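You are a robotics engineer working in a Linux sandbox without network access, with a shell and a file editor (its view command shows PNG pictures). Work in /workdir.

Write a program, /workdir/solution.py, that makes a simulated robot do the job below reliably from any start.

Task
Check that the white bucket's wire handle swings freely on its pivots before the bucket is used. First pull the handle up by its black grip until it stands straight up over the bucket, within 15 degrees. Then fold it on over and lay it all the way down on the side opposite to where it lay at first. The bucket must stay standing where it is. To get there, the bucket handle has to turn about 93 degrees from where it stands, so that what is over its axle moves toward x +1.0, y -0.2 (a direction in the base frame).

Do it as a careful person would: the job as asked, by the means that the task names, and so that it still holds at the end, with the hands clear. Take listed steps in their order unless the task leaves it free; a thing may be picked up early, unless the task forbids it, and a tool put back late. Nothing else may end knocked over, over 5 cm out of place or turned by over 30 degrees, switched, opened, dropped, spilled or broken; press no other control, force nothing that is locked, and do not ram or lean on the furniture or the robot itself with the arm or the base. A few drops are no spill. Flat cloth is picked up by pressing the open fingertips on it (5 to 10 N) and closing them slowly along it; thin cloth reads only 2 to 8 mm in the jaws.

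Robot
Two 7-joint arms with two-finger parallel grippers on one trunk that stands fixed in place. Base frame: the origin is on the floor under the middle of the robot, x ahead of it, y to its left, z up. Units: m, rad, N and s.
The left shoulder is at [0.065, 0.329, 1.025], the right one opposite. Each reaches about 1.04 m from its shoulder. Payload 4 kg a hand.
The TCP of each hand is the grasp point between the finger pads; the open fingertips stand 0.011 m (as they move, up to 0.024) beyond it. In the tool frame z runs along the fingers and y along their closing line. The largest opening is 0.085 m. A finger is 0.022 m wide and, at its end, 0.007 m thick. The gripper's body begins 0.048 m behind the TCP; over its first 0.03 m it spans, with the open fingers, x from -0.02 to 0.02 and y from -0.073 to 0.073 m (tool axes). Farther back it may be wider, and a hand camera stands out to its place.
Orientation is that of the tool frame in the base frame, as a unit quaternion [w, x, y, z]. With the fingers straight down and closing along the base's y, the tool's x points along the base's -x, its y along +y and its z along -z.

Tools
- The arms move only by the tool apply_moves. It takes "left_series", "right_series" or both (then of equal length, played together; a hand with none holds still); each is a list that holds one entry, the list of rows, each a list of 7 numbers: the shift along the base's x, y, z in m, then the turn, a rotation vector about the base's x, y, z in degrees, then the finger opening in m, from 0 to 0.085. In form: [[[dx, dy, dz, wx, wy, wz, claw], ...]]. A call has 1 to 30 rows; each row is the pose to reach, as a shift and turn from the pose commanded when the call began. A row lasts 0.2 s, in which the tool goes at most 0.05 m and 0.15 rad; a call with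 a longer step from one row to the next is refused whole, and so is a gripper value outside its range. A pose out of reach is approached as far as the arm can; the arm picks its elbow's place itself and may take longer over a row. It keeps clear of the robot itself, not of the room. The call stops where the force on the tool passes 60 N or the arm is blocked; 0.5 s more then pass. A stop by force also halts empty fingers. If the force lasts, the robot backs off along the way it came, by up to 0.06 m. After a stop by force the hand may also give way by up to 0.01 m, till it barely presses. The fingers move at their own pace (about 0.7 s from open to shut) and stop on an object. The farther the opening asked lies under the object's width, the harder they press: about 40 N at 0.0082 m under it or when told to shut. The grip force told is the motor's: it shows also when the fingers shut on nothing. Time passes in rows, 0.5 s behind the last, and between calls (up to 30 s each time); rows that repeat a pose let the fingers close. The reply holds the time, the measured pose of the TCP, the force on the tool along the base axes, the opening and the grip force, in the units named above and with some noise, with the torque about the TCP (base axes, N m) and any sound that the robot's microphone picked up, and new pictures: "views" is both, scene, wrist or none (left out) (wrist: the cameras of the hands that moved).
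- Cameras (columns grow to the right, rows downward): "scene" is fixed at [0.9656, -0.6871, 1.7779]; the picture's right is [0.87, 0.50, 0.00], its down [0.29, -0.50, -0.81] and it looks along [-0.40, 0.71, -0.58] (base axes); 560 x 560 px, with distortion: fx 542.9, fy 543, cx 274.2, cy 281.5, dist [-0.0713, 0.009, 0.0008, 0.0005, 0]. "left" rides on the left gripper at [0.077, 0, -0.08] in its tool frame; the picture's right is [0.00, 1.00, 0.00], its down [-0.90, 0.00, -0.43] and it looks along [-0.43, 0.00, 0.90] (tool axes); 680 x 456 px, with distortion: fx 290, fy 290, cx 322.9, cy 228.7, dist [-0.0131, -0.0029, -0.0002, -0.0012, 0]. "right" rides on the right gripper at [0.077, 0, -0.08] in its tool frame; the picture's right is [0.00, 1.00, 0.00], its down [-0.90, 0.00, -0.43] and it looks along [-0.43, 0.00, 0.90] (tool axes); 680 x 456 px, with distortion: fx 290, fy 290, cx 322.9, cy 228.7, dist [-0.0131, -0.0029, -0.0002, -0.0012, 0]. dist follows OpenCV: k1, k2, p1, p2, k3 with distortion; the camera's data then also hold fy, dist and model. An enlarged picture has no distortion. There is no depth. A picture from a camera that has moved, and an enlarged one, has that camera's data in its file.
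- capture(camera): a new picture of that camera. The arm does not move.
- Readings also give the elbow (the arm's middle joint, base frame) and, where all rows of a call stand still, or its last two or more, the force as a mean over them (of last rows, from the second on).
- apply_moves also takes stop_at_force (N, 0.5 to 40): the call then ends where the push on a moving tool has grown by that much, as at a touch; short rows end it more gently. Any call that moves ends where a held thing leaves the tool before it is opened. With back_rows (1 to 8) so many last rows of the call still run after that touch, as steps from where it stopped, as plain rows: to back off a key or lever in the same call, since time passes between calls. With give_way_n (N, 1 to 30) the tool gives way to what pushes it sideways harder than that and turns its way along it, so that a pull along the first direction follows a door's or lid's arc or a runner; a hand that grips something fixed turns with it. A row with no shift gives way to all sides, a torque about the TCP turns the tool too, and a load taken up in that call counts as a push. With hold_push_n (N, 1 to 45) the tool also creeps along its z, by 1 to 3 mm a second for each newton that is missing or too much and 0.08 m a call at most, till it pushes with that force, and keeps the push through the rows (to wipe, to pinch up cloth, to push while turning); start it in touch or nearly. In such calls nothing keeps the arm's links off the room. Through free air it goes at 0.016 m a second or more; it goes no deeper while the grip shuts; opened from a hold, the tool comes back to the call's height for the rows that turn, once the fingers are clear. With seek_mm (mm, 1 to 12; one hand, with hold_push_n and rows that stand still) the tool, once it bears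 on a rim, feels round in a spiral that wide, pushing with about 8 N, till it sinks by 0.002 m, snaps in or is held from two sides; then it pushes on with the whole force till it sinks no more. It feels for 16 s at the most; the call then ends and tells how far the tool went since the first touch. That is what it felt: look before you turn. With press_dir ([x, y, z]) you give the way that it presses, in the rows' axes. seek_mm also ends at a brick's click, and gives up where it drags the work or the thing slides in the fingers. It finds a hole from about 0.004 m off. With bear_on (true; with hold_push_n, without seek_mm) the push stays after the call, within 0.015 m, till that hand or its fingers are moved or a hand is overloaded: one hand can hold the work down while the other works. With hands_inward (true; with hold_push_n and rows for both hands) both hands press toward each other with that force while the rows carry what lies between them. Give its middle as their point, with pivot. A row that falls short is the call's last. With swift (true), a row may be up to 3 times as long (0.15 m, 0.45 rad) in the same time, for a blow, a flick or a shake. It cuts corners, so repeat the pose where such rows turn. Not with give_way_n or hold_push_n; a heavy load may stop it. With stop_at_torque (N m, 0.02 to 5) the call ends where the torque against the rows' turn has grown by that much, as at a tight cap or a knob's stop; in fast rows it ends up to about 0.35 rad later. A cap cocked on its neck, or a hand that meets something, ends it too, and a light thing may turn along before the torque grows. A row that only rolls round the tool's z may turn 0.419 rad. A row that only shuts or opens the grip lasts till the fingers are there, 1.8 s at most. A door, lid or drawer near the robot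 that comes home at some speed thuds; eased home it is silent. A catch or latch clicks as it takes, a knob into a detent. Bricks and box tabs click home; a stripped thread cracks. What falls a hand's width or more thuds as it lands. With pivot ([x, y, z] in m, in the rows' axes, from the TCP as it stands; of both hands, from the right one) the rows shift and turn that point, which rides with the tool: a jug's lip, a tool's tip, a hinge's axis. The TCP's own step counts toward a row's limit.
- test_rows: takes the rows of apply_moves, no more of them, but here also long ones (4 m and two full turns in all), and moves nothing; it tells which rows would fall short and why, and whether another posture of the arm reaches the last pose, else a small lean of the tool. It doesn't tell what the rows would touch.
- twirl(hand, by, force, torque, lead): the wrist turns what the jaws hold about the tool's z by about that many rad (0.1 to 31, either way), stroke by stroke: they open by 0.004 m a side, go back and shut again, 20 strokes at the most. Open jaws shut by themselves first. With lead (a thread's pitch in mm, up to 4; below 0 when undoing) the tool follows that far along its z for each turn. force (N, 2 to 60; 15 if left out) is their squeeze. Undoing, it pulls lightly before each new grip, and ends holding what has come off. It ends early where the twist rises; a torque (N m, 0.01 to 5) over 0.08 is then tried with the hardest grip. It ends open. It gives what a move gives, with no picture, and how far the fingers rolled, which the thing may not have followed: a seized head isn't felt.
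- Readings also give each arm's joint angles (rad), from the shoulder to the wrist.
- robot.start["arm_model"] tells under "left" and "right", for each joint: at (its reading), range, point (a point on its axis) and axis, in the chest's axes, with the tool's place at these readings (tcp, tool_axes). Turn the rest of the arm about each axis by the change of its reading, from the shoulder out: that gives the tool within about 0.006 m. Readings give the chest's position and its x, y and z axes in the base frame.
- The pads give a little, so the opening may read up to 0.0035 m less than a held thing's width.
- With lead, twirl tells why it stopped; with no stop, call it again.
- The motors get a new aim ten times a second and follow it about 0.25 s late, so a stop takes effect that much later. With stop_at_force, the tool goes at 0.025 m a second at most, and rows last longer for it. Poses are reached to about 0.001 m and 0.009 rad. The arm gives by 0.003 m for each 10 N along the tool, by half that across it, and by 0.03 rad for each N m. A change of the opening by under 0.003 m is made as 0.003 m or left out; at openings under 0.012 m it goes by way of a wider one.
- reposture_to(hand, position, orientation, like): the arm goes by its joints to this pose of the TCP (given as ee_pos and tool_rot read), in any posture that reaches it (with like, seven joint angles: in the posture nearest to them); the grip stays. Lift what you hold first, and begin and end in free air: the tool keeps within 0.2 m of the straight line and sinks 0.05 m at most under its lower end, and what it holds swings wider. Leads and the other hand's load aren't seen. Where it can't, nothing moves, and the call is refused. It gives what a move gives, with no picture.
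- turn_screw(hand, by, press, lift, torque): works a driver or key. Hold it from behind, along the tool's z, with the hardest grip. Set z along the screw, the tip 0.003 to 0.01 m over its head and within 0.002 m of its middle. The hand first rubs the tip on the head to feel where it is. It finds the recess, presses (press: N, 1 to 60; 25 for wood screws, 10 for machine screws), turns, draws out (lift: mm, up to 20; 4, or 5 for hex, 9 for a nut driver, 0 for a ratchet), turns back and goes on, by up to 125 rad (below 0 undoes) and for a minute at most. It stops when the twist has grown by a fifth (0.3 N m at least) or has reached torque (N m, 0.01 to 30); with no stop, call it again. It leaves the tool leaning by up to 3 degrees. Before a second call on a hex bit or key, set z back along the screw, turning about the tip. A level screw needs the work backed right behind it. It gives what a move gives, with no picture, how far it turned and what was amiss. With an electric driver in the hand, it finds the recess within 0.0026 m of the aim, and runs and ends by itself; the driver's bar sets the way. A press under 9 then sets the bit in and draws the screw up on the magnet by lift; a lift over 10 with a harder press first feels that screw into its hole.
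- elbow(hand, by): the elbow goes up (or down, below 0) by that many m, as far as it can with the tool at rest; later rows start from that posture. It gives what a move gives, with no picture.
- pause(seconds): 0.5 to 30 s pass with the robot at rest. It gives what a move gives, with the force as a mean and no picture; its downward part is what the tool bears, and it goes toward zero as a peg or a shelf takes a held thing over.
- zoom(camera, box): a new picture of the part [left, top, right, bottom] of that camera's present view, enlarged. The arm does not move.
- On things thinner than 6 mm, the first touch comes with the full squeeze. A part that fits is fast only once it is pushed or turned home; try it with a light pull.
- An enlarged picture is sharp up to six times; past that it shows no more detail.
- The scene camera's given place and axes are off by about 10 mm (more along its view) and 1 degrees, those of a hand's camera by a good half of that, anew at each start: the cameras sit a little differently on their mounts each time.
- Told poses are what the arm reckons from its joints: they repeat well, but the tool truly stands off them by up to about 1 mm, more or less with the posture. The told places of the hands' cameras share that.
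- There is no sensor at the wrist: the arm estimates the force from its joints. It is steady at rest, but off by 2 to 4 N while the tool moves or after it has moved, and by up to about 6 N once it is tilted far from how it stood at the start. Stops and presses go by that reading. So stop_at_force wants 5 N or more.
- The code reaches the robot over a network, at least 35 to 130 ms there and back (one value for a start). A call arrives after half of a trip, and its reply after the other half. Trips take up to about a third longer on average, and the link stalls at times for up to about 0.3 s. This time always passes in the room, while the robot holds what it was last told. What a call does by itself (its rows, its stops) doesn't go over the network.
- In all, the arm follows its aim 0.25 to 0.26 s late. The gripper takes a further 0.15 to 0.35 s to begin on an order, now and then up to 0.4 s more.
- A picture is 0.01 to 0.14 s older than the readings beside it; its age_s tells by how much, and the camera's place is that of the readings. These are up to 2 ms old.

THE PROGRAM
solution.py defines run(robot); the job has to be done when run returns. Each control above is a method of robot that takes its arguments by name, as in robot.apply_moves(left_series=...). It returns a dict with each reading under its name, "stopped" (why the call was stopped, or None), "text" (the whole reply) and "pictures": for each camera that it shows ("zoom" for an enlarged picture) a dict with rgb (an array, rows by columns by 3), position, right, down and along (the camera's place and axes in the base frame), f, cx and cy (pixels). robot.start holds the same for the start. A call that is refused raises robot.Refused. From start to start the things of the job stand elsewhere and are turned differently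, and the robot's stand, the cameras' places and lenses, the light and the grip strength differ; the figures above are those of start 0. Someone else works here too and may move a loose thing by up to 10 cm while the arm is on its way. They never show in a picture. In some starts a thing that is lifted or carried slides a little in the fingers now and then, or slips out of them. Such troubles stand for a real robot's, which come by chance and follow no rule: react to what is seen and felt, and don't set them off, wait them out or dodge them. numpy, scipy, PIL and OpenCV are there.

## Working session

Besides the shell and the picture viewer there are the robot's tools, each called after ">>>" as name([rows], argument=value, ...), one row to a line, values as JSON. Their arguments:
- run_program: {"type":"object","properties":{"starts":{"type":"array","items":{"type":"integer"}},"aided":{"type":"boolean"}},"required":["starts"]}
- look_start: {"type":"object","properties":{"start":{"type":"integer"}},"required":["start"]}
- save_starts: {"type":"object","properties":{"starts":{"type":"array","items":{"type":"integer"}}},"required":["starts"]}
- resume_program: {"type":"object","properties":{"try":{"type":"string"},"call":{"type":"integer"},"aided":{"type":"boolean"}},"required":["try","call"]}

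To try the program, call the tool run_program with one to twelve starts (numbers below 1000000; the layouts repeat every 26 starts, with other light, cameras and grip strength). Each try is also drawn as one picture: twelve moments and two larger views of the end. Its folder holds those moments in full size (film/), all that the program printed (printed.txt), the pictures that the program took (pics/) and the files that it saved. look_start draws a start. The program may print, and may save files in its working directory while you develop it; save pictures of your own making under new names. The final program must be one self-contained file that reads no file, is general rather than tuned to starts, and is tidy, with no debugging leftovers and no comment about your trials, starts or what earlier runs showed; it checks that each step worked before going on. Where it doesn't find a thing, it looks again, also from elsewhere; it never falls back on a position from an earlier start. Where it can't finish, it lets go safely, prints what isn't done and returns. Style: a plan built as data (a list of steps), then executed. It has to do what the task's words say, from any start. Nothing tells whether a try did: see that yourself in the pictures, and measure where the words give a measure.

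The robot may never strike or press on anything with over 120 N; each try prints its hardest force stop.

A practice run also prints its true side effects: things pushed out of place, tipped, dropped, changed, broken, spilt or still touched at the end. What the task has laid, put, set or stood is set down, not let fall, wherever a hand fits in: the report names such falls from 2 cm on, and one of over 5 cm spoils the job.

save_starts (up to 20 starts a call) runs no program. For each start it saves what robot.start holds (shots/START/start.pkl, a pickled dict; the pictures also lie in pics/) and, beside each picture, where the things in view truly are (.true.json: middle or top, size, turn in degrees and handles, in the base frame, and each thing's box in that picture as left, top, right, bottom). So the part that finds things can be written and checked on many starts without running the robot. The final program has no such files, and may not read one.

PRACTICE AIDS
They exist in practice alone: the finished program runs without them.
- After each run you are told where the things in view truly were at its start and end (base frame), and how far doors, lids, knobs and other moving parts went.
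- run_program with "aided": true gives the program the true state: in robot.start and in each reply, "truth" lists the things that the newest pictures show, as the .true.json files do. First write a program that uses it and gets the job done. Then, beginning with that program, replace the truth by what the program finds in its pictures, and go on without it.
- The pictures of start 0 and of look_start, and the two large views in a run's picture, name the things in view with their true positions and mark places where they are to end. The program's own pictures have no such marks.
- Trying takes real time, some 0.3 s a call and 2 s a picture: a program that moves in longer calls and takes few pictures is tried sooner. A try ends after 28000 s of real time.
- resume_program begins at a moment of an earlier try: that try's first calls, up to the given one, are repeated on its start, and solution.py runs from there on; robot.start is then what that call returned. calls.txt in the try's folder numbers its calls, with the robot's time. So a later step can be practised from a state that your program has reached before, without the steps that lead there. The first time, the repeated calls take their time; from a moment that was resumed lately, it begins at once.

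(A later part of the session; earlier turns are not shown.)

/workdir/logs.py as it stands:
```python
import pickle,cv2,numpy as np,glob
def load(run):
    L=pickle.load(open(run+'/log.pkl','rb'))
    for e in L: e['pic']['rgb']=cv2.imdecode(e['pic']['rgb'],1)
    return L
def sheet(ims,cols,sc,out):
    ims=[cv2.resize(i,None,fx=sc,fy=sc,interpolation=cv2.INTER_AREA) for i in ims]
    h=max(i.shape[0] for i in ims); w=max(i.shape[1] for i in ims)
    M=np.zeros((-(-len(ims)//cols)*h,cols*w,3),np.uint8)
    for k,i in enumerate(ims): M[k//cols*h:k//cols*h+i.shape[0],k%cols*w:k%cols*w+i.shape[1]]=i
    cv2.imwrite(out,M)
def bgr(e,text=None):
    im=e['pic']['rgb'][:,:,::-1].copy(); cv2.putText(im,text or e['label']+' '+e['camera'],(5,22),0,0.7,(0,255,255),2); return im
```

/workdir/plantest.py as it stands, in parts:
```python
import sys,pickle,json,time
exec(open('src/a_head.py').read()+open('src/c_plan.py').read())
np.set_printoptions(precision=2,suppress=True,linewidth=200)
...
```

>>> run_program(starts=[2,3,5,6,7,10,12,13,14,17,18,19], aided=true)

```text
start 2: the program ran to its end; ended at 109 s after 58 calls; force stops 0; side effects: none; picture: runs/016_start2/film.png
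truly, at the start (base frame, m): bucket handle middle [0.605, -0.054, 1.138], turned to 93.0 degrees (shut 93.0, open -93.0); bucket middle [0.716, 0.018, 1.032], turned -57.0 degrees
truly, at the end (base frame, m): bucket handle middle [0.826, 0.09, 1.138], turned to -93.0 degrees (shut 93.0, open -93.0); bucket middle [0.717, 0.014, 1.032], turned -55.0 degrees; flat disc casting middle [1.002, 0.091, 0.912], turned -90.0 degrees; large flat lid mould middle [1.002, 0.091, 0.907], turned -90.0 degrees
truly, parts that move: bucket handle turns from 93 (shut) to -93 (open) degrees: 93 at the start, -93 to 93 on the way, -93 at the end
['right', 15, 26, -1] ['left', 1, 48, 35, 10.0]
parked  t=49 moved [0. 0. 0.] head 212.9 angle -3 tilt 0 0.0853 0.1
lifted  t=58 moved [2. 1. 0.] head 213.1 angle 27 tilt 0 0.0853 0.6
deep    t=64 moved [2. 1. 0.] head 212.9 angle 28 tilt 0 0.0203 3.4
at90    t=70 moved [2. 1. 0.] head 212.9 angle 89 tilt 0 0.0203 4.0
at115   t=74 moved [2. 1. 0.] head 212.9 angle 112 tilt 0 0.0203 3.0
at140   t=78 moved [-3. -2.  0.] head 212.7 angle 138 tilt 0 0.0203 3.8
at160   t=81 moved [-3. -1.  0.] head 213.0 angle 158 tilt 0 0.0203 3.1
[0.403, 0.796, 0.23, 0.737, -1.016, 0.773, -0.719]
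under   t=90 moved [ 0. -5.  0.] head 215.1 angle 158 tilt 0 0.0203 2.8
[-0.136, 0.436, -0.056, 1.574, -1.71, 0.84, 0.435]
out     t=97 moved [ 1. -4.  0.] head 214.9 angle 159 tilt 0 0.0403 0.1
half    t=100 moved [ 1. -4.  0.] head 214.8 angle 171 tilt 0 0.0403 0.1
end     t=108 moved [ 1. -4.  0.] head 214.9 angle 183 tilt 0 0.0403 0.0

start 3: the program ran to its end; ended at 74 s after 32 calls; force stops 0; side effects: pail/bail is still touched; picture: runs/016_start3/film.png
truly, at the start (base frame, m): bucket handle middle [0.541, 0.152, 1.138], turned to 93.0 degrees (shut 93.0, open -93.0); bucket middle [0.662, 0.098, 1.032], turned -114.0 degrees
truly, at the end (base frame, m): bucket handle middle [0.761, 0.052, 1.23], turned to -50.5 degrees (shut 93.0, open -93.0); bucket middle [0.667, 0.095, 1.032], turned -115.0 degrees; flat disc casting middle [0.952, 0.091, 0.912], turned -90.0 degrees; large flat lid mould middle [0.952, 0.091, 0.907], turned -90.0 degrees; flat pot lid middle [0.918, 0.205, 0.903], turned -90.0 degrees; knobbed disc casting middle [1.006, 0.232, 0.922], turned -65.0 degrees; large finned lid mould middle [1.043, -0.017, 0.92], turned -98.0 degrees; small finned lid mould middle [1.006, 0.232, 0.917], turned -65.0 degrees
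truly, parts that move: bucket handle turns from 93 (shut) to -93 (open) degrees: 93 at the start, -50.5 to 93 on the way, -50.5 at the end
['left', -30, 26, 1] ['right', -1, 48, 35, 10.0]
parked  t=48 moved [0. 0. 0.] head 155.7 angle -3 tilt 0 0.0851 0.1
lifted  t=56 moved [0. 0. 0.] head 155.6 angle 28 tilt 0 0.0851 0.1
deep    t=62 moved [0. 0. 0.] head 156.0 angle 28 tilt 0 0.0208 3.3
at90    t=68 moved [ 1. -1.  0.] head 156.0 angle 90 tilt 0 0.0205 3.6
at115   t=72 moved [ 2. -2.  0.] head 156.0 angle 115 tilt 0 0.0205 3.6
SETBACK the left hand ended 0.000 m off its aim (stopped in row 12 (left hand): the held thing left the tool; the commanded pose is now the measured one)

start 5: the program ran to its end; ended at 70 s after 32 calls; force stops 0; side effects: pail/bail is still touched; picture: runs/016_start5/film.png
truly, at the start (base frame, m): bucket handle middle [0.633, -0.065, 1.138], turned to 93.0 degrees (shut 93.0, open -93.0); bucket middle [0.763, -0.039, 1.032], turned -78.0 degrees
truly, at the end (base frame, m): bucket handle middle [0.837, -0.024, 1.254], turned to -35.2 degrees (shut 93.0, open -93.0); bucket middle [0.762, -0.039, 1.032], turned -79.0 degrees; flat disc casting middle [1.002, 0.091, 0.912], turned -90.0 degrees; large flat lid mould middle [1.002, 0.091, 0.907], turned -90.0 degrees; large finned lid mould middle [1.093, -0.017, 0.92], turned -98.0 degrees; flat pot lid middle [0.968, 0.205, 0.903], turned -90.0 degrees
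truly, parts that move: bucket handle turns from 93 (shut) to -93 (open) degrees: 93 at the start, -35.2 to 93 on the way, -35.2 at the end; finishing drawer slides from 0 (shut) to 360 (open) mm: 0 at the start, 0 to 0 on the way, 0 at the end
['right', 0, 26, -1] ['left', 1, 48, 22, 10.0]
parked  t=44 moved [0. 0. 0.] head 191.5 angle -3 tilt 0 0.0851 0.0
lifted  t=53 moved [2. 1. 0.] head 191.6 angle 27 tilt 0 0.0851 0.6
deep    t=59 moved [2. 1. 0.] head 191.6 angle 28 tilt 0 0.0208 3.2
at90    t=65 moved [2. 1. 0.] head 191.6 angle 89 tilt 0 0.0205 2.1
at115   t=68 moved [2. 1. 0.] head 191.6 angle 113 tilt 0 0.0205 2.4
SETBACK the right hand ended 0.032 m off its aim (stopped in row 6 (right hand): the held thing left the tool; the commanded pose is now the measured one)

start 6: the program ran to its end; ended at 104 s after 58 calls; force stops 0; side effects: none; picture: runs/016_start6/film.png
truly, at the start (base frame, m): bucket handle middle [0.749, 0.256, 1.138], turned to 93.0 degrees (shut 93.0, open -93.0); bucket middle [0.776, 0.126, 1.032], turned -168.0 degrees
truly, at the end (base frame, m): bucket handle middle [0.802, -0.002, 1.138], turned to -93.0 degrees (shut 93.0, open -93.0); bucket middle [0.778, 0.129, 1.032], turned -169.0 degrees
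truly, parts that move: bucket handle turns from 93 (shut) to -93 (open) degrees: 93 at the start, -93 to 93 on the way, -93 at the end
['left', 15, 26, 1] ['right', -1, 48, 35, 10.0]
parked  t=47 moved [0. 0. 0.] head 101.8 angle -3 tilt 0 0.0851 0.1
lifted  t=56 moved [ 1. -3.  0.] head 101.9 angle 27 tilt 0 0.0851 0.1
deep    t=62 moved [ 1. -3.  0.] head 101.6 angle 28 tilt 0 0.0203 4.8
at90    t=68 moved [ 1. -4.  0.] head 101.6 angle 88 tilt 0 0.0203 4.1
at115   t=71 moved [ 1. -4.  0.] head 101.6 angle 112 tilt 0 0.0203 3.8
at140   t=75 moved [-1.  4.  0.] head 101.7 angle 138 tilt 0 0.0203 3.5
at160   t=78 moved [-1.  4.  0.] head 101.9 angle 158 tilt 0 0.0203 2.7
[0.12, 0.764, -0.03, 0.798, -1.023, 1.002, -0.183]
under   t=86 moved [2. 4. 0.] head 100.2 angle 158 tilt 0 0.0203 3.6
[0.527, 0.501, -0.438, 1.515, -1.306, -0.998, -0.358]
out     t=93 moved [2. 2. 0.] head 100.6 angle 159 tilt 0 0.04 0.1
half    t=96 moved [2. 3. 0.] head 100.8 angle 172 tilt 0 0.04 0.0
end     t=104 moved [2. 3. 0.] head 100.6 angle 183 tilt 0 0.04 0.0

start 7: the program ran to its end; ended at 106 s after 58 calls; force stops 0; side effects: none; picture: runs/016_start7/film.png
truly, at the start (base frame, m): bucket handle middle [0.608, 0.043, 1.138], turned to 93.0 degrees (shut 93.0, open -93.0); bucket middle [0.722, 0.111, 1.032], turned -59.0 degrees
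truly, at the end (base frame, m): bucket handle middle [0.832, 0.178, 1.138], turned to -93.0 degrees (shut 93.0, open -93.0); bucket middle [0.72, 0.107, 1.032], turned -58.0 degrees; flat disc casting middle [1.002, 0.091, 0.912], turned -90.0 degrees; flat pot lid middle [0.968, 0.205, 0.903], turned -90.0 degrees; large flat lid mould middle [1.002, 0.091, 0.907], turned -90.0 degrees
truly, parts that move: bucket handle turns from 93 (shut) to -93 (open) degrees: 93 at the start, -93 to 93 on the way, -93 at the end; large candle wick turns from -85 (shut) to 68 (open) degrees: 0 at the start, 0 to 0 on the way, 0 at the end
['right', 15, 26, -1] ['left', 1, 48, 35, 10.0]
parked  t=48 moved [0. 0. 0.] head 210.6 angle -3 tilt 0 0.0851 0.0
lifted  t=57 moved [1. 1. 0.] head 210.7 angle 27 tilt 0 0.0851 0.2
deep    t=63 moved [2. 2. 0.] head 210.5 angle 28 tilt 0 0.0205 4.9
at90    t=70 moved [2. 2. 0.] head 210.5 angle 88 tilt 0 0.0205 4.3
at115   t=73 moved [3. 2. 0.] head 210.5 angle 112 tilt 0 0.0205 3.8
at140   t=76 moved [-3. -1.  0.] head 210.7 angle 136 tilt 0 0.0205 4.0
at160   t=80 moved [-4. -2.  0.] head 210.5 angle 158 tilt 0 0.0205 4.2
[0.606, 0.986, 0.775, 0.422, -1.285, 0.864, -1.014]
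under   t=89 moved [-3. -4.  0.] head 211.7 angle 158 tilt 0 0.0205 3.7
[-0.656, 0.6, -0.623, 1.414, -1.29, 0.796, 0.293]
out     t=95 moved [-1. -3.  0.] head 212.1 angle 159 tilt 0 0.04 0.1
half    t=98 moved [-2. -4.  0.] head 212.4 angle 172 tilt 0 0.04 0.1
end     t=106 moved [-2. -4.  0.] head 212.2 angle 183 tilt 0 0.04 0.1

start 10: the program ran to its end; ended at 72 s after 32 calls; force stops 0; side effects: pail/bail is still touched; picture: runs/016_start10/film.png
truly, at the start (base frame, m): bucket handle middle [0.682, -0.184, 1.138], turned to 93.0 degrees (shut 93.0, open -93.0); bucket middle [0.726, -0.059, 1.032], turned -20.0 degrees
truly, at the end (base frame, m): bucket handle middle [0.754, 0.019, 1.248], turned to -39.0 degrees (shut 93.0, open -93.0); bucket middle [0.725, -0.06, 1.032], turned -20.0 degrees; flat disc casting middle [1.002, 0.091, 0.912], turned -90.0 degrees; large flat lid mould middle [1.002, 0.091, 0.907], turned -90.0 degrees
truly, parts that move: bucket handle turns from 93 (shut) to -93 (open) degrees: 93 at the start, -39 to 93 on the way, -39 at the end; vibrating plate slides from -2 (shut) to 5 (open) mm: 0 at the start, 0 to 0 on the way, 0 at the end; finishing drawer slides from 0 (shut) to 360 (open) mm: 0 at the start, 0 to 0 on the way, 0 at the end
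['right', 0, 26, -1] ['left', 1, 48, 35, 10.0]
parked  t=45 moved [0. 0. 0.] head 250.3 angle -3 tilt 0 0.0853 0.1
lifted  t=54 moved [0. 0. 0.] head 250.4 angle 28 tilt 0 0.0853 0.1
deep    t=60 moved [0. 1. 0.] head 250.6 angle 28 tilt 0 0.0204 4.5
at90    t=66 moved [1. 1. 0.] head 250.6 angle 89 tilt 0 0.0204 4.4
at115   t=70 moved [1. 2. 0.] head 250.6 angle 113 tilt 0 0.0204 4.7
SETBACK the right hand ended 0.022 m off its aim (stopped in row 8 (right hand): the held thing left the tool; the commanded pose is now the measured one)

start 12: the program ran to its end; ended at 103 s after 58 calls; force stops 0; side effects: none; picture: runs/016_start12/film.png
truly, at the start (base frame, m): bucket handle middle [0.694, 0.024, 1.138], turned to 93.0 degrees (shut 93.0, open -93.0); bucket middle [0.72, -0.106, 1.032], turned -169.0 degrees
truly, at the end (base frame, m): bucket handle middle [0.746, -0.226, 1.138], turned to -93.0 degrees (shut 93.0, open -93.0); bucket middle [0.725, -0.096, 1.032], turned -171.0 degrees; vibrating plate middle [0.92, -0.41, 0.989], slid to 0.0 (shut -0.002, open 0.005); vibrator switch middle [0.825, -0.42, 0.929], turned to -0.0 degrees (shut 0.0, open 50.0)
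truly, parts that move: bucket handle turns from 93 (shut) to -93 (open) degrees: 93 at the start, -93 to 93 on the way, -93 at the end; vibrating plate slides from -2 (shut) to 5 (open) mm: 0 at the start, 0 to 0 on the way, 0 at the end; vibrator switch turns from 0 (shut) to 50 (open) degrees: -0 at the start, -0 to -0 on the way, -0 at the end; vibration dial turns from 0 (shut) to 120 (open) degrees: 0 at the start, 0 to 0 on the way, 0 at the end
['left', 15, 26, 1] ['right', -1, 55, 22, 10.0]
parked  t=48 moved [0. 0. 0.] head 101.5 angle -3 tilt 0 0.0852 0.2
lifted  t=57 moved [ 1. -4.  0.] head 101.5 angle 26 tilt 0 0.0852 0.2
deep    t=62 moved [ 2. -5.  0.] head 101.5 angle 27 tilt 0 0.0207 5.7
at90    t=68 moved [ 2. -7.  0.] head 101.5 angle 87 tilt 0 0.0204 4.8
at115   t=72 moved [ 2. -7.  0.] head 101.5 angle 110 tilt 0 0.0204 4.4
at140   t=75 moved [0. 6. 0.] head 101.1 angle 138 tilt 0 0.0204 3.8
at160   t=78 moved [0. 8. 0.] head 101.0 angle 159 tilt 0 0.0204 4.0
[0.503, 0.848, -0.052, 0.635, -0.731, 0.747, -0.576]
under   t=85 moved [3. 8. 0.] head 99.8 angle 158 tilt 0 0.0204 3.9
[0.344, 0.269, -0.459, 1.88, -1.417, -1.204, -0.52]
out     t=92 moved [3. 9. 0.] head 99.7 angle 158 tilt 0 0.0399 0.1
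half    t=94 moved [ 5. 10.  0.] head 99.2 angle 172 tilt 0 0.0399 0.1
end     t=102 moved [ 5. 10.  0.] head 99.1 angle 183 tilt 0 0.0399 0.1

start 13: the program ran to its end; ended at 95 s after 58 calls; force stops 0; side effects: none; picture: runs/016_start13/film.png
truly, at the start (base frame, m): bucket handle middle [0.704, -0.134, 1.138], turned to 93.0 degrees (shut 93.0, open -93.0); bucket middle [0.72, -0.002, 1.032], turned -7.0 degrees
truly, at the end (base frame, m): bucket handle middle [0.734, 0.129, 1.138], turned to -93.0 degrees (shut 93.0, open -93.0); bucket middle [0.722, -0.004, 1.032], turned -5.0 degrees
truly, parts that move: bucket handle turns from 93 (shut) to -93 (open) degrees: 93 at the start, -93 to 93 on the way, -93 at the end; vibrator switch turns from 0 (shut) to 50 (open) degrees: -0 at the start, -0 to -0 on the way, -0 at the end; vibrating plate slides from -2 (shut) to 5 (open) mm: 0 at the start, 0 to 0 on the way, 0 at the end; vibration dial turns from 0 (shut) to 120 (open) degrees: 0 at the start, 0 to 0 on the way, 0 at the end; finishing drawer slides from 0 (shut) to 360 (open) mm: 0 at the start, 0 to 0 on the way, 0 at the end
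['right', -15, 26, -1] ['left', 1, 48, 35, 10.0]
parked  t=33 moved [0. 0. 0.] head 263.3 angle -3 tilt 0 0.0853 0.0
lifted  t=42 moved [0. 3. 0.] head 262.9 angle 27 tilt 0 0.0853 0.1
deep    t=48 moved [1. 3. 0.] head 262.9 angle 28 tilt 0 0.0208 4.8
at90    t=55 moved [0. 3. 0.] head 262.9 angle 89 tilt 0 0.0205 5.0
at115   t=58 moved [0. 4. 0.] head 262.9 angle 112 tilt 0 0.0205 5.7
at140   t=62 moved [-1. -3.  0.] head 263.1 angle 138 tilt 0 0.0205 4.3
at160   t=66 moved [-1. -3.  0.] head 263.2 angle 158 tilt 0 0.0205 4.4
[0.293, 0.717, -0.101, 0.892, -0.951, 0.86, -0.23]
under   t=75 moved [ 2. -3.  0.] head 264.5 angle 158 tilt 0 0.0205 4.6
[0.361, 0.272, -0.511, 1.869, -1.295, -1.033, -0.518]
out     t=82 moved [ 2. -1.  0.] head 264.5 angle 159 tilt 0 0.04 0.0
half    t=86 moved [ 2. -2.  0.] head 264.4 angle 171 tilt 0 0.04 0.1
end     t=94 moved [ 2. -2.  0.] head 264.5 angle 183 tilt 0 0.04 0.1

start 14: the program ran to its end; ended at 112 s after 58 calls; force stops 0; side effects: none; picture: runs/016_start14/film.png
truly, at the start (base frame, m): bucket handle middle [0.579, 0.237, 1.138], turned to 93.0 degrees (shut 93.0, open -93.0); bucket middle [0.712, 0.232, 1.032], turned -92.0 degrees
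truly, at the end (base frame, m): bucket handle middle [0.84, 0.226, 1.138], turned to -93.0 degrees (shut 93.0, open -93.0); bucket middle [0.708, 0.233, 1.032], turned -93.0 degrees; flat pot lid middle [0.918, 0.255, 0.903], turned -90.0 degrees; flat disc casting middle [0.952, 0.141, 0.912], turned -90.0 degrees; large flat lid mould middle [0.952, 0.141, 0.907], turned -90.0 degrees; knobbed disc casting middle [1.006, 0.282, 0.922], turned -65.0 degrees; small finned lid mould middle [1.006, 0.282, 0.917], turned -65.0 degrees; small flat lid mould middle [0.923, 0.37, 0.905], turned -90.0 degrees; small candle wick middle [0.986, 0.446, 0.973], turned to 0.0 degrees (shut -85.0, open 68.0)
truly, parts that move: bucket handle turns from 93 (shut) to -93 (open) degrees: 93 at the start, -93 to 93 on the way, -93 at the end; first pin of the small stand slides from -10 (shut) to 15 (open) mm: 0 at the start, 0 to 0 on the way, 0 at the end; large candle wick turns from -85 (shut) to 68 (open) degrees: 0 at the start, 0 to 0 on the way, 0 at the end; small candle wick turns from -85 (shut) to 68 (open) degrees: 0 at the start, 0 to 0 on the way, 0 at the end; vibrating plate slides from -2 (shut) to 5 (open) mm: 0 at the start, 0 to 0 on the way, 0 at the end
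['left', 15, 26, 1] ['right', -1, 55, 35, 10.0]
parked  t=54 moved [0. 0. 0.] head 178.0 angle -3 tilt 0 0.0853 0.2
lifted  t=63 moved [2. 0. 0.] head 178.2 angle 27 tilt 0 0.0853 0.2
deep    t=69 moved [2. 0. 0.] head 178.2 angle 28 tilt 0 0.0205 6.5
at90    t=75 moved [2. 0. 0.] head 178.2 angle 89 tilt 0 0.0205 5.6
at115   t=78 moved [ 2. -1.  0.] head 178.2 angle 113 tilt 0 0.0205 5.4
at140   t=81 moved [-4. -1.  0.] head 178.4 angle 138 tilt 0 0.02 4.8
at160   t=85 moved [-4. -1.  0.] head 178.3 angle 158 tilt 0 0.0205 5.1
[0.138, 0.597, -0.386, 1.152, -1.838, -0.768, 0.384]
under   t=94 moved [-4.  1.  0.] head 177.5 angle 158 tilt 0 0.0205 5.0
[0.133, 0.908, -0.351, 0.752, -1.11, 0.826, -0.082]
out     t=101 moved [-4.  1.  0.] head 177.5 angle 159 tilt 0 0.0405 0.0
half    t=104 moved [-4.  1.  0.] head 176.8 angle 172 tilt 0 0.0405 0.1
end     t=112 moved [-4.  1.  0.] head 176.8 angle 183 tilt 0 0.0405 0.1

start 17: the program ran to its end; ended at 108 s after 58 calls; force stops 0; side effects: none; picture: runs/016_start17/film.png
truly, at the start (base frame, m): bucket handle middle [0.674, 0.158, 1.138], turned to 93.0 degrees (shut 93.0, open -93.0); bucket middle [0.696, 0.027, 1.032], turned -170.0 degrees
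truly, at the end (base frame, m): bucket handle middle [0.681, 0.139, 1.138], turned to 93.0 degrees (shut 93.0, open -93.0); bucket middle [0.703, 0.008, 1.032], turned -170.0 degrees
truly, parts that move: bucket handle turns from 93 (shut) to -93 (open) degrees: 93 at the start, 64.3 to 93 on the way, 93 at the end; vibrating plate slides from -2 (shut) to 5 (open) mm: 0 at the start, 0 to 0 on the way, 0 at the end; vibrator switch turns from 0 (shut) to 50 (open) degrees: -0 at the start, -0 to -0 on the way, -0 at the end
['left', 15, 26, 1] ['right', -1, 48, 35, 10.0]
parked  t=48 moved [0. 0. 0.] head 99.5 angle -3 tilt 0 0.0853 0.2
lifted  t=57 moved [ 2. -7.  0.] head 100.1 angle 26 tilt 0 0.0853 0.0
deep    t=64 moved [  6. -21.   0.] head 99.5 angle -3 tilt 0 0.0192 0.0
at90    t=70 moved [  6. -21.   0.] head 99.5 angle -3 tilt 0 0.0192 0.1
at115   t=74 moved [  6. -21.   0.] head 99.5 angle -3 tilt 0 0.0192 0.0
at140   t=77 moved [  6. -21.   0.] head 99.5 angle -3 tilt 0 0.0192 0.0
at160   t=80 moved [  6. -21.   0.] head 99.5 angle -3 tilt 0 0.0192 0.0
[0.279, 0.618, -0.084, 1.073, -1.025, 0.796, -0.147]
under   t=89 moved [  7. -19.   0.] head 99.5 angle -3 tilt 0 0.0192 0.0
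[0.021, 0.304, -0.927, 1.92, -1.227, -1.101, -0.494]
out     t=96 moved [  7. -19.   0.] head 99.5 angle -3 tilt 0 0.04 0.0
half    t=99 moved [  7. -19.   0.] head 99.5 angle -3 tilt 0 0.04 0.0
end     t=107 moved [  7. -19.   0.] head 99.5 angle -3 tilt 0 0.04 0.1

start 18: the program ran to its end; ended at 72 s after 32 calls; force stops 0; side effects: pail/bail is still touched; picture: runs/016_start18/film.png
truly, at the start (base frame, m): bucket handle middle [0.611, 0.188, 1.138], turned to 93.0 degrees (shut 93.0, open -93.0); bucket middle [0.741, 0.163, 1.032], turned -101.0 degrees
truly, at the end (base frame, m): bucket handle middle [0.819, 0.147, 1.25], turned to -37.8 degrees (shut 93.0, open -93.0); bucket middle [0.739, 0.163, 1.033], turned -101.0 degrees; flat disc casting middle [1.002, 0.141, 0.912], turned -90.0 degrees; large flat lid mould middle [1.002, 0.141, 0.907], turned -90.0 degrees; flat pot lid middle [0.968, 0.255, 0.903], turned -90.0 degrees; knobbed disc casting middle [1.056, 0.282, 0.922], turned -65.0 degrees; small finned lid mould middle [1.056, 0.282, 0.917], turned -65.0 degrees; large finned lid mould middle [1.093, 0.033, 0.92], turned -98.0 degrees; small flat lid mould middle [0.973, 0.37, 0.905], turned -90.0 degrees
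truly, parts that move: bucket handle turns from 93 (shut) to -93 (open) degrees: 93 at the start, -37.8 to 93 on the way, -37.8 at the end
['left', 0, 26, 1] ['right', -1, 48, 22, 10.0]
parked  t=47 moved [0. 0. 0.] head 168.9 angle -3 tilt 0 0.0851 0.0
lifted  t=56 moved [1. 0. 0.] head 168.9 angle 28 tilt 0 0.0851 0.0
deep    t=61 moved [1. 0. 0.] head 168.9 angle 28 tilt 0 0.0203 4.2
at90    t=67 moved [ 2. -1.  0.] head 168.9 angle 89 tilt 0 0.0203 4.1
at115   t=71 moved [ 2. -1.  0.] head 168.9 angle 112 tilt 0 0.0203 3.4
SETBACK the left hand ended 0.025 m off its aim (stopped in row 8 (left hand): the held thing left the tool; the commanded pose is now the measured one)

start 19: the program ran to its end; ended at 106 s after 58 calls; force stops 0; side effects: none; picture: runs/016_start19/film.png
truly, at the start (base frame, m): bucket handle middle [0.711, 0.307, 1.138], turned to 93.0 degrees (shut 93.0, open -93.0); bucket middle [0.726, 0.175, 1.032], turned -173.0 degrees
truly, at the end (base frame, m): bucket handle middle [0.742, 0.045, 1.138], turned to -93.0 degrees (shut 93.0, open -93.0); bucket middle [0.729, 0.177, 1.032], turned -174.0 degrees
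truly, parts that move: bucket handle turns from 93 (shut) to -93 (open) degrees: 93 at the start, -93 to 93 on the way, -93 at the end; finishing drawer slides from 0 (shut) to 360 (open) mm: 0 at the start, 0 to 0 on the way, 0 at the end
['left', 30, 26, 1] ['right', -1, 48, 50, 10.0]
parked  t=48 moved [0. 0. 0.] head 96.7 angle -3 tilt 0 0.0853 0.0
lifted  t=57 moved [ 0. -1.  0.] head 96.6 angle 28 tilt 0 0.0853 0.0
deep    t=63 moved [ 1. -2.  0.] head 96.2 angle 28 tilt 0 0.0205 3.2
at90    t=70 moved [ 2. -3.  0.] head 96.2 angle 89 tilt 0 0.0205 2.9
at115   t=73 moved [ 3. -4.  0.] head 96.2 angle 112 tilt 0 0.0205 3.6
at140   t=76 moved [2. 3. 0.] head 96.3 angle 138 tilt 0 0.0205 2.6
at160   t=79 moved [2. 2. 0.] head 96.3 angle 159 tilt 0 0.0205 2.8
[-0.052, 0.471, -0.276, 1.381, -1.136, 0.63, 0.152]
under   t=88 moved [3. 2. 0.] head 95.9 angle 159 tilt 0 0.0205 2.6
[0.545, 0.454, -0.531, 1.62, -1.237, -0.974, -0.412]
out     t=95 moved [3. 2. 0.] head 95.8 angle 160 tilt 0 0.0403 0.1
half    t=98 moved [3. 2. 0.] head 95.6 angle 172 tilt 0 0.0403 0.0
end     t=106 moved [3. 2. 0.] head 95.5 angle 183 tilt 0 0.0403 0.0
```

```bash
cd /workdir && python - <<'E'
from logs import *
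ims=[]
for r in ('015_start0','016_start2','016_start6','016_start13'):
    L=load('runs/'+r)
    e=[e for e in L if e['label']=='waiting'][0]
    p=[x for x in L if x['label']=='parked' and x['camera']==e['camera']][0]
    ims+=[bgr(p),bgr(e)]
sheet(ims,2,1.3,'/tmp/s.png')
E
```

```text
(no output)
```

View /tmp/s.png

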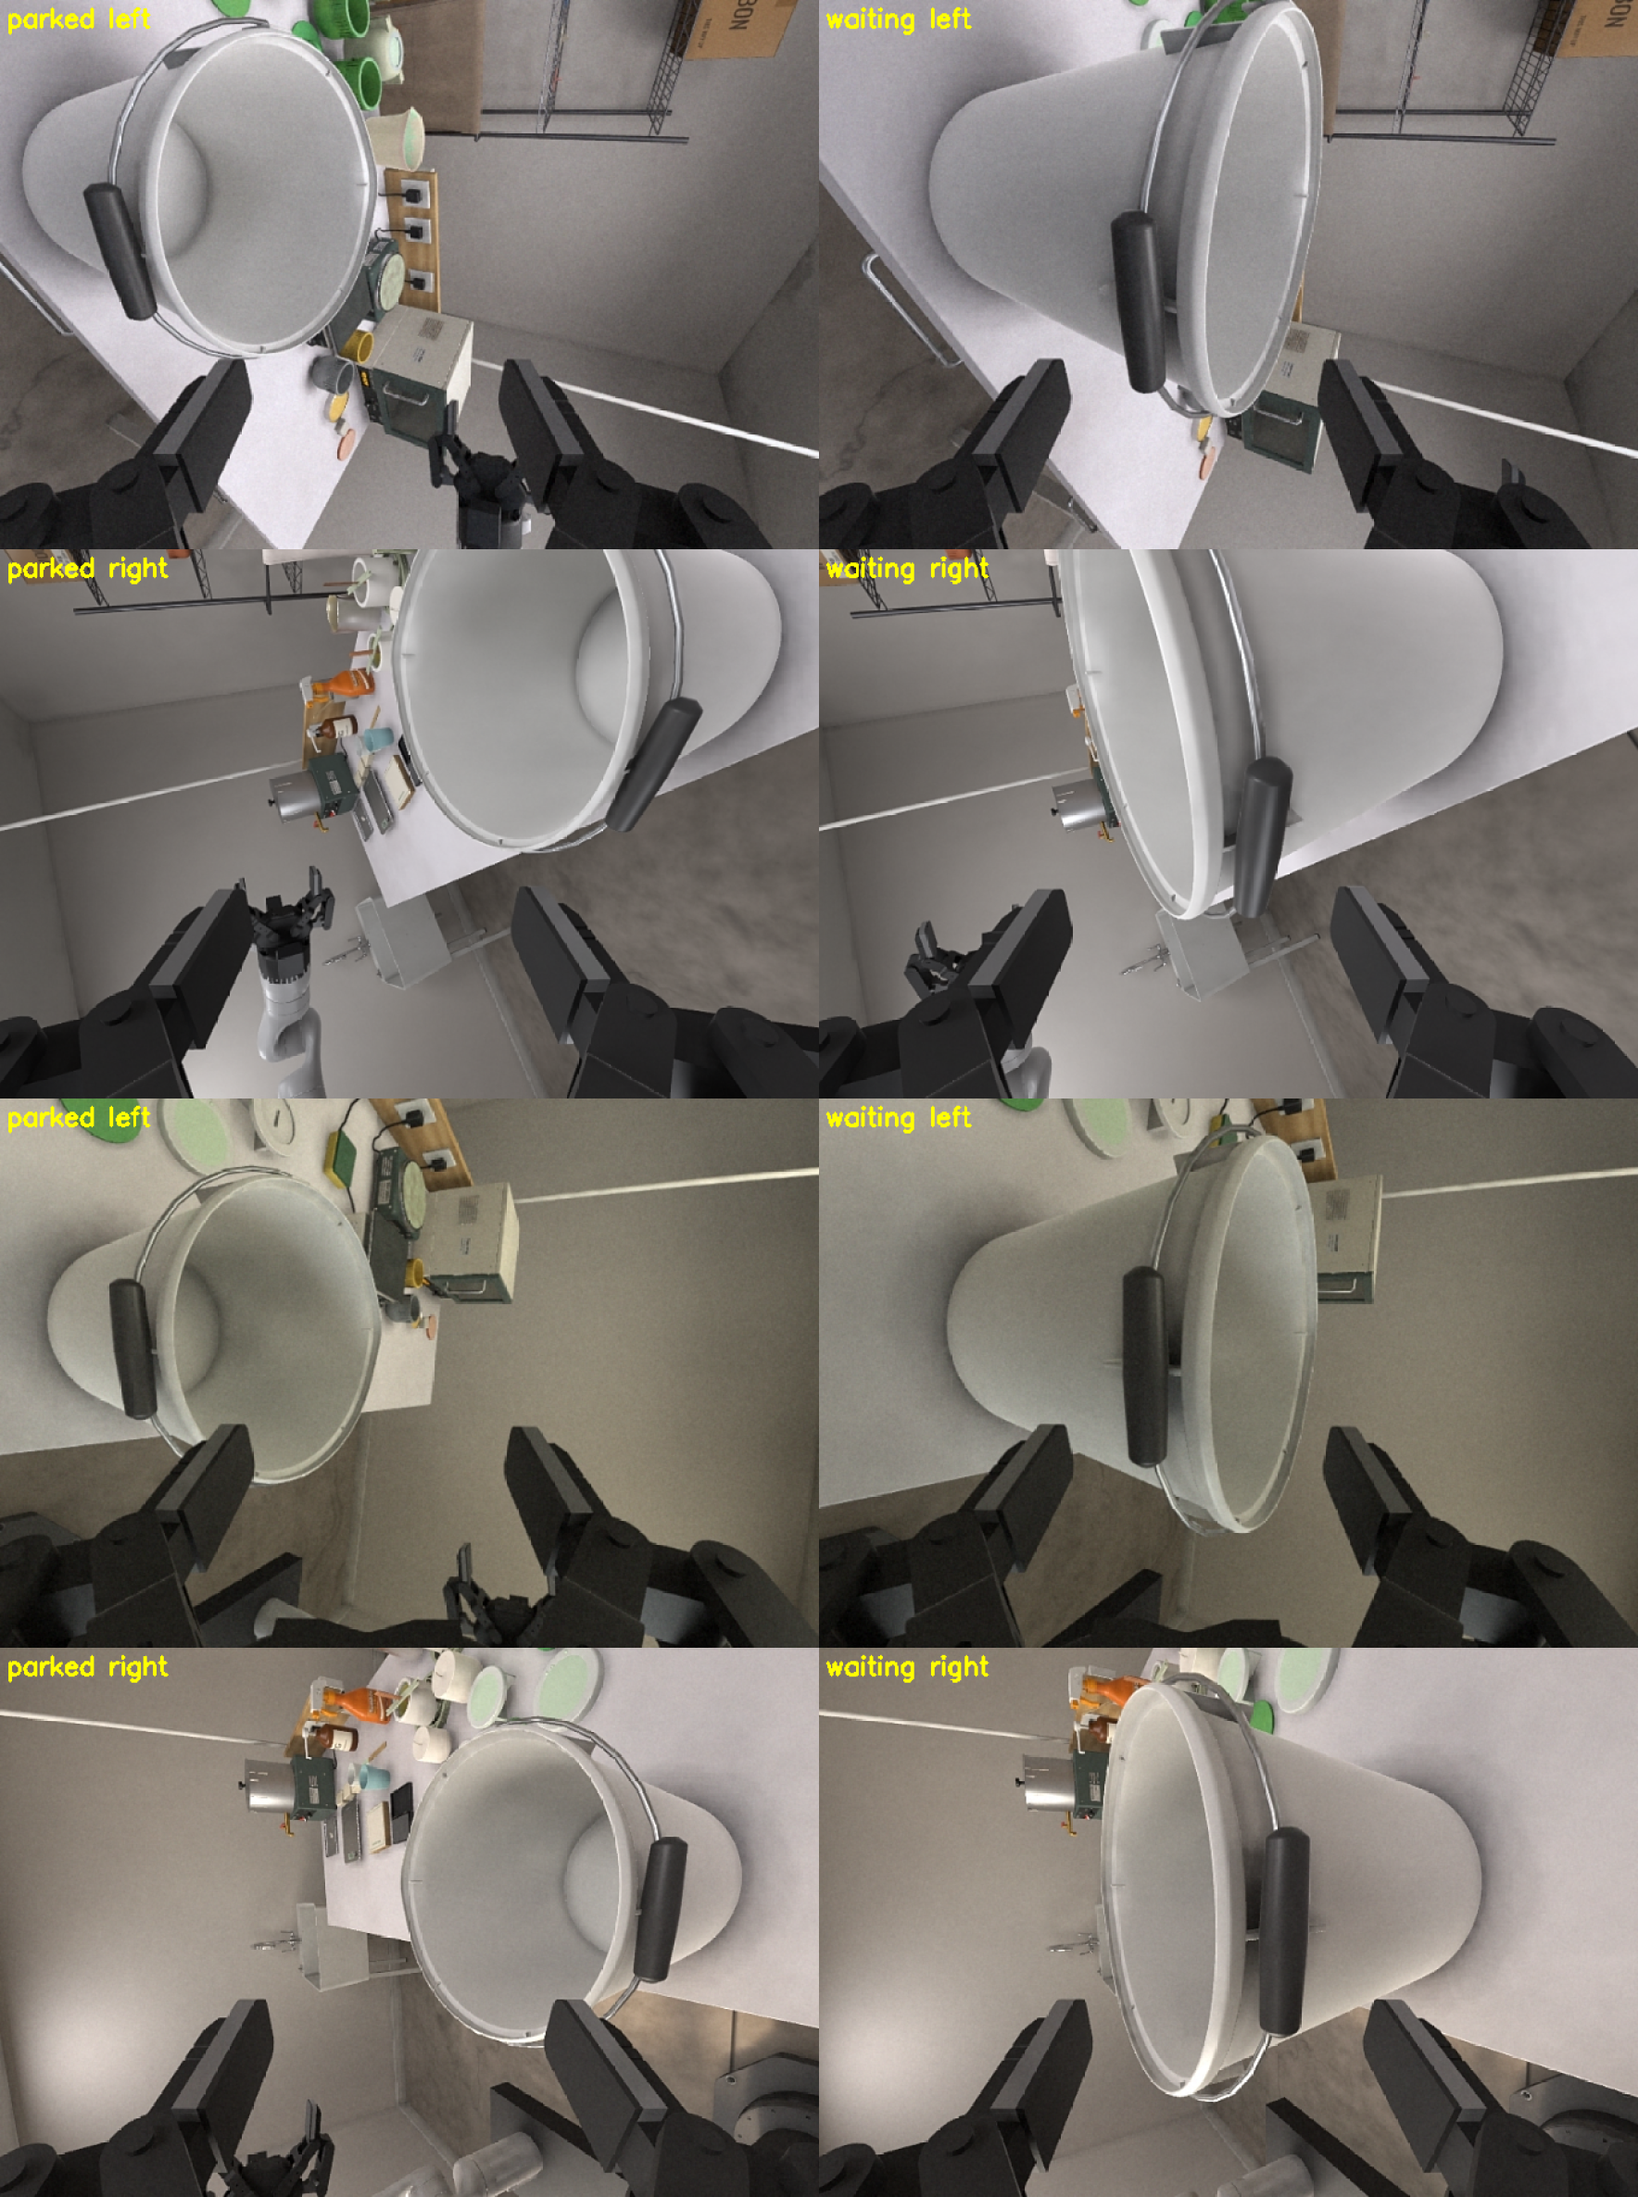

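```bash
cd /workdir && python - <<'E'
from logs import *
import pickle
from scipy.spatial.transform import Rotation as R
np.set_printoptions(precision=4,suppress=True,linewidth=200)
for i in (0,5,9,22):
    st=pickle.load(open(f'shots/{i}/start.pkl','rb'))
    for h in ('left','right'):
        w,x,y,z=st[h+'_tool_rot']; T=R.from_quat([x,y,z,w]).as_matrix(); p=st['pictures'][h]
        print(i,h,T.T@(p['position']-st[h+'_ee_pos']),T.T@p['along'],T.T@p['right'],p['dist'])
ims=[]
for r in ('015_start0','016_start2','016_start6','016_start13'):
    L=load('runs/'+r)
    ims+=[bgr(e)[270:456,40:620] for e in L if e['label']=='raised']
ims=[cv2.resize((255*(i/255.)**0.6).astype(np.uint8),None,fx=1.6,fy=1.6,interpolation=cv2.INTER_CUBIC) for i in ims]
sheet(ims,2,1,'/tmp/s.png')
E
```

```text
0 left [ 0.0768 -0.0009 -0.0798] [-0.4301  0.0005  0.9028] [-0.0002  1.     -0.0006] [-0.0131 -0.0029 -0.0002 -0.0012  0.    ]
0 right [ 0.0758 -0.0007 -0.0807] [-0.4299 -0.0006  0.9029] [-0.0004  1.      0.0005] [-0.0131 -0.0029 -0.0002 -0.0012  0.    ]
5 left [ 0.0761  0.0004 -0.0799] [-0.4308 -0.0006  0.9025] [-0.001   1.      0.0002] [-0.0131 -0.0029 -0.0002 -0.0012  0.    ]
5 right [ 0.0764  0.0007 -0.0806] [-0.4316 -0.0012  0.9021] [-0.0005  1.      0.0011] [-0.0131 -0.0029 -0.0002 -0.0012  0.    ]
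9 left [ 0.0764  0.0004 -0.0797] [-0.4305  0.0007  0.9026] [ 0.001   1.     -0.0003] [-0.0131 -0.0029 -0.0002 -0.0012  0.    ]
9 right [ 0.077   0.0015 -0.0808] [-0.4307  0.0008  0.9025] [ 0.0014  1.     -0.0002] [-0.0131 -0.0029 -0.0002 -0.0012  0.    ]
22 left [ 0.0765 -0.0008 -0.0798] [-0.4308 -0.0013  0.9024] [-0.0019  1.      0.0005] [-0.0131 -0.0029 -0.0002 -0.0012  0.    ]
22 right [ 0.0759 -0.0009 -0.0803] [-0.4313 -0.0004  0.9023] [-0.0009  1.      0.0001] [-0.0131 -0.0029 -0.0002 -0.0012  0.    ]
```

View /tmp/s.png

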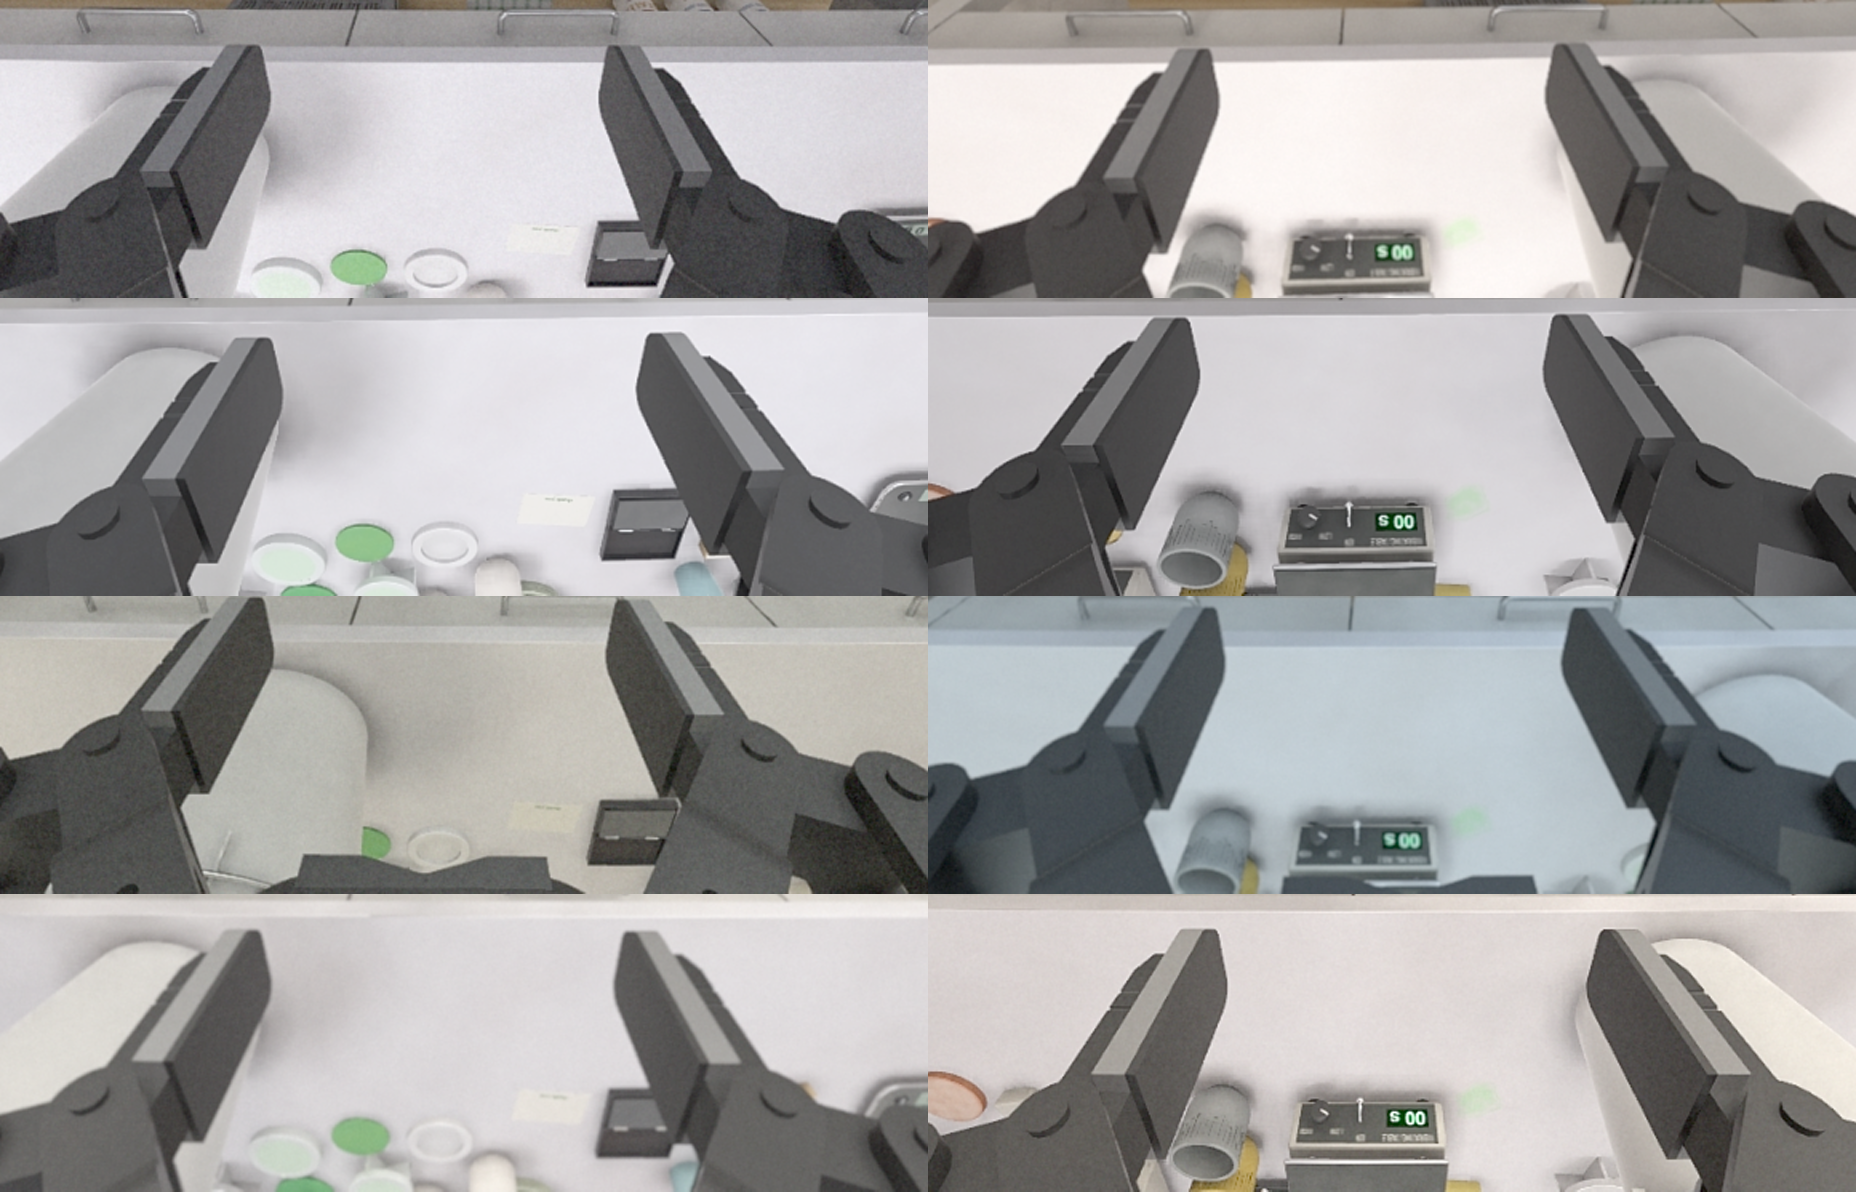

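```bash
cd /workdir && python - <<'E'
from logs import *
from scipy.spatial.transform import Rotation as R
np.set_printoptions(precision=2,suppress=True,linewidth=200)
for r in ('015_start0','016_start2'):
  L=load('runs/'+r)
  for e in L:
    h=e['camera']
    if h!='left': continue
    st=e['reading']; w,x,y,z=st[h+'_tool_rot']; T=R.from_quat([x,y,z,w]).as_matrix(); p=e['pic']
    print(e['label'],h,1000*T.T@(p['position']-st[h+'_ee_pos']),1000*T.T@p['along'],p['age_s'])
exec(open('src/a_head.py').read())
e=[e for e in load('runs/016_start13') if e['label']=='raised'][0]
p=e['pic']; K=np.array([[p['f'],0,p['cx']],[0,p['fy'],p['cy']],[0,0,1]])
im=cv2.undistort(bgr(e),K,p['dist'])[280:456,20:240]
im=cv2.resize((255*(im/255.)**0.6).astype(np.uint8),None,fx=6,fy=6,interpolation=cv2.INTER_CUBIC)
for u in range(20,240,20): cv2.line(im,((u-20)*6+3,0),((u-20)*6+3,2000),(0,160,0),1); cv2.putText(im,str(u),((u-20)*6+5,15),0,0.5,(0,0,255),1)
for v in range(280,456,20): cv2.line(im,(0,(v-280)*6+3),(2000,(v-280)*6+3),(0,160,0),1); cv2.putText(im,str(v),(2,(v-280)*6+18),0,0.5,(0,0,255),1)
cv2.imwrite('/tmp/s.png',im)
E
```

```text
raised left [ 76.96  -0.33 -79.65] [-430.41   -1.12  902.64] 0.02
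look left [ 76.74   0.76 -79.08] [-430.85   -1.46  902.39] 0.02
parked left [ 76.16  -0.02 -79.54] [-430.36   -1.49  902.73] 0.025
waiting left [ 76.3   -0.22 -79.25] [-430.82   -2.29  902.44] 0.026
lifted left [ 76.04   0.11 -79.59] [-429.63    0.95  903.  ] 0.022
deep left [ 76.41  -0.24 -79.58] [-431.5     1.37  902.12] 0.018
at90 left [ 76.12   0.29 -79.65] [-429.71    0.33  902.99] 0.017
at160 left [ 75.88  -0.14 -79.61] [-429.76   -0.03  902.95] 0.026
loosed left [ 76.05   0.03 -79.38] [-430.09   -0.55  902.77] 0.048
out left [ 76.08  -0.15 -79.18] [-430.63    0.39  902.63] 0.043
end left [ 75.85   0.29 -79.59] [-428.79   -0.06  903.37] 0.031
raised left [ 76.54  -0.89 -79.56] [-430.7    -1.27  902.46] 0.131
look left [ 76.74   0.34 -79.4 ] [-429.61   -0.7   903.09] 0.109
parked left [ 76.73   0.41 -79.1 ] [-429.76   -0.16  902.94] 0.135
narrow left [ 76.73   0.51 -79.12] [-429.76   -0.16  902.94] 0.133
at60 left [ 76.87   0.41 -79.1 ] [-429.55   -0.25  903.03] 0.126
at90 left [ 76.87   0.39 -79.24] [-429.7    -0.15  903.01] 0.129
at115 left [ 76.8    0.42 -79.03] [-429.63   -0.14  903.09] 0.129
at140 left [ 76.8    0.4  -79.17] [-429.7    -0.15  903.01] 0.102
at160 left [ 76.8    0.52 -79.05] [-429.76   -0.16  902.94] 0.113
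hwait left [ 76.78   0.33 -79.31] [-429.74   -1.21  902.97] 0.105
hnear left [ 76.43   0.15 -79.22] [-430.01   -1.65  902.75] 0.12
under left [ 76.85  -0.2  -78.86] [-429.39   -1.07  903.17] 0.124
out left [ 76.69  -0.54 -78.88] [-428.33    1.59  903.62] 0.109
half left [ 76.57   0.17 -79.07] [-429.17   -1.48  903.17] 0.12
end left [ 76.03   0.01 -78.64] [-430.33    1.18  902.62] 0.12
```

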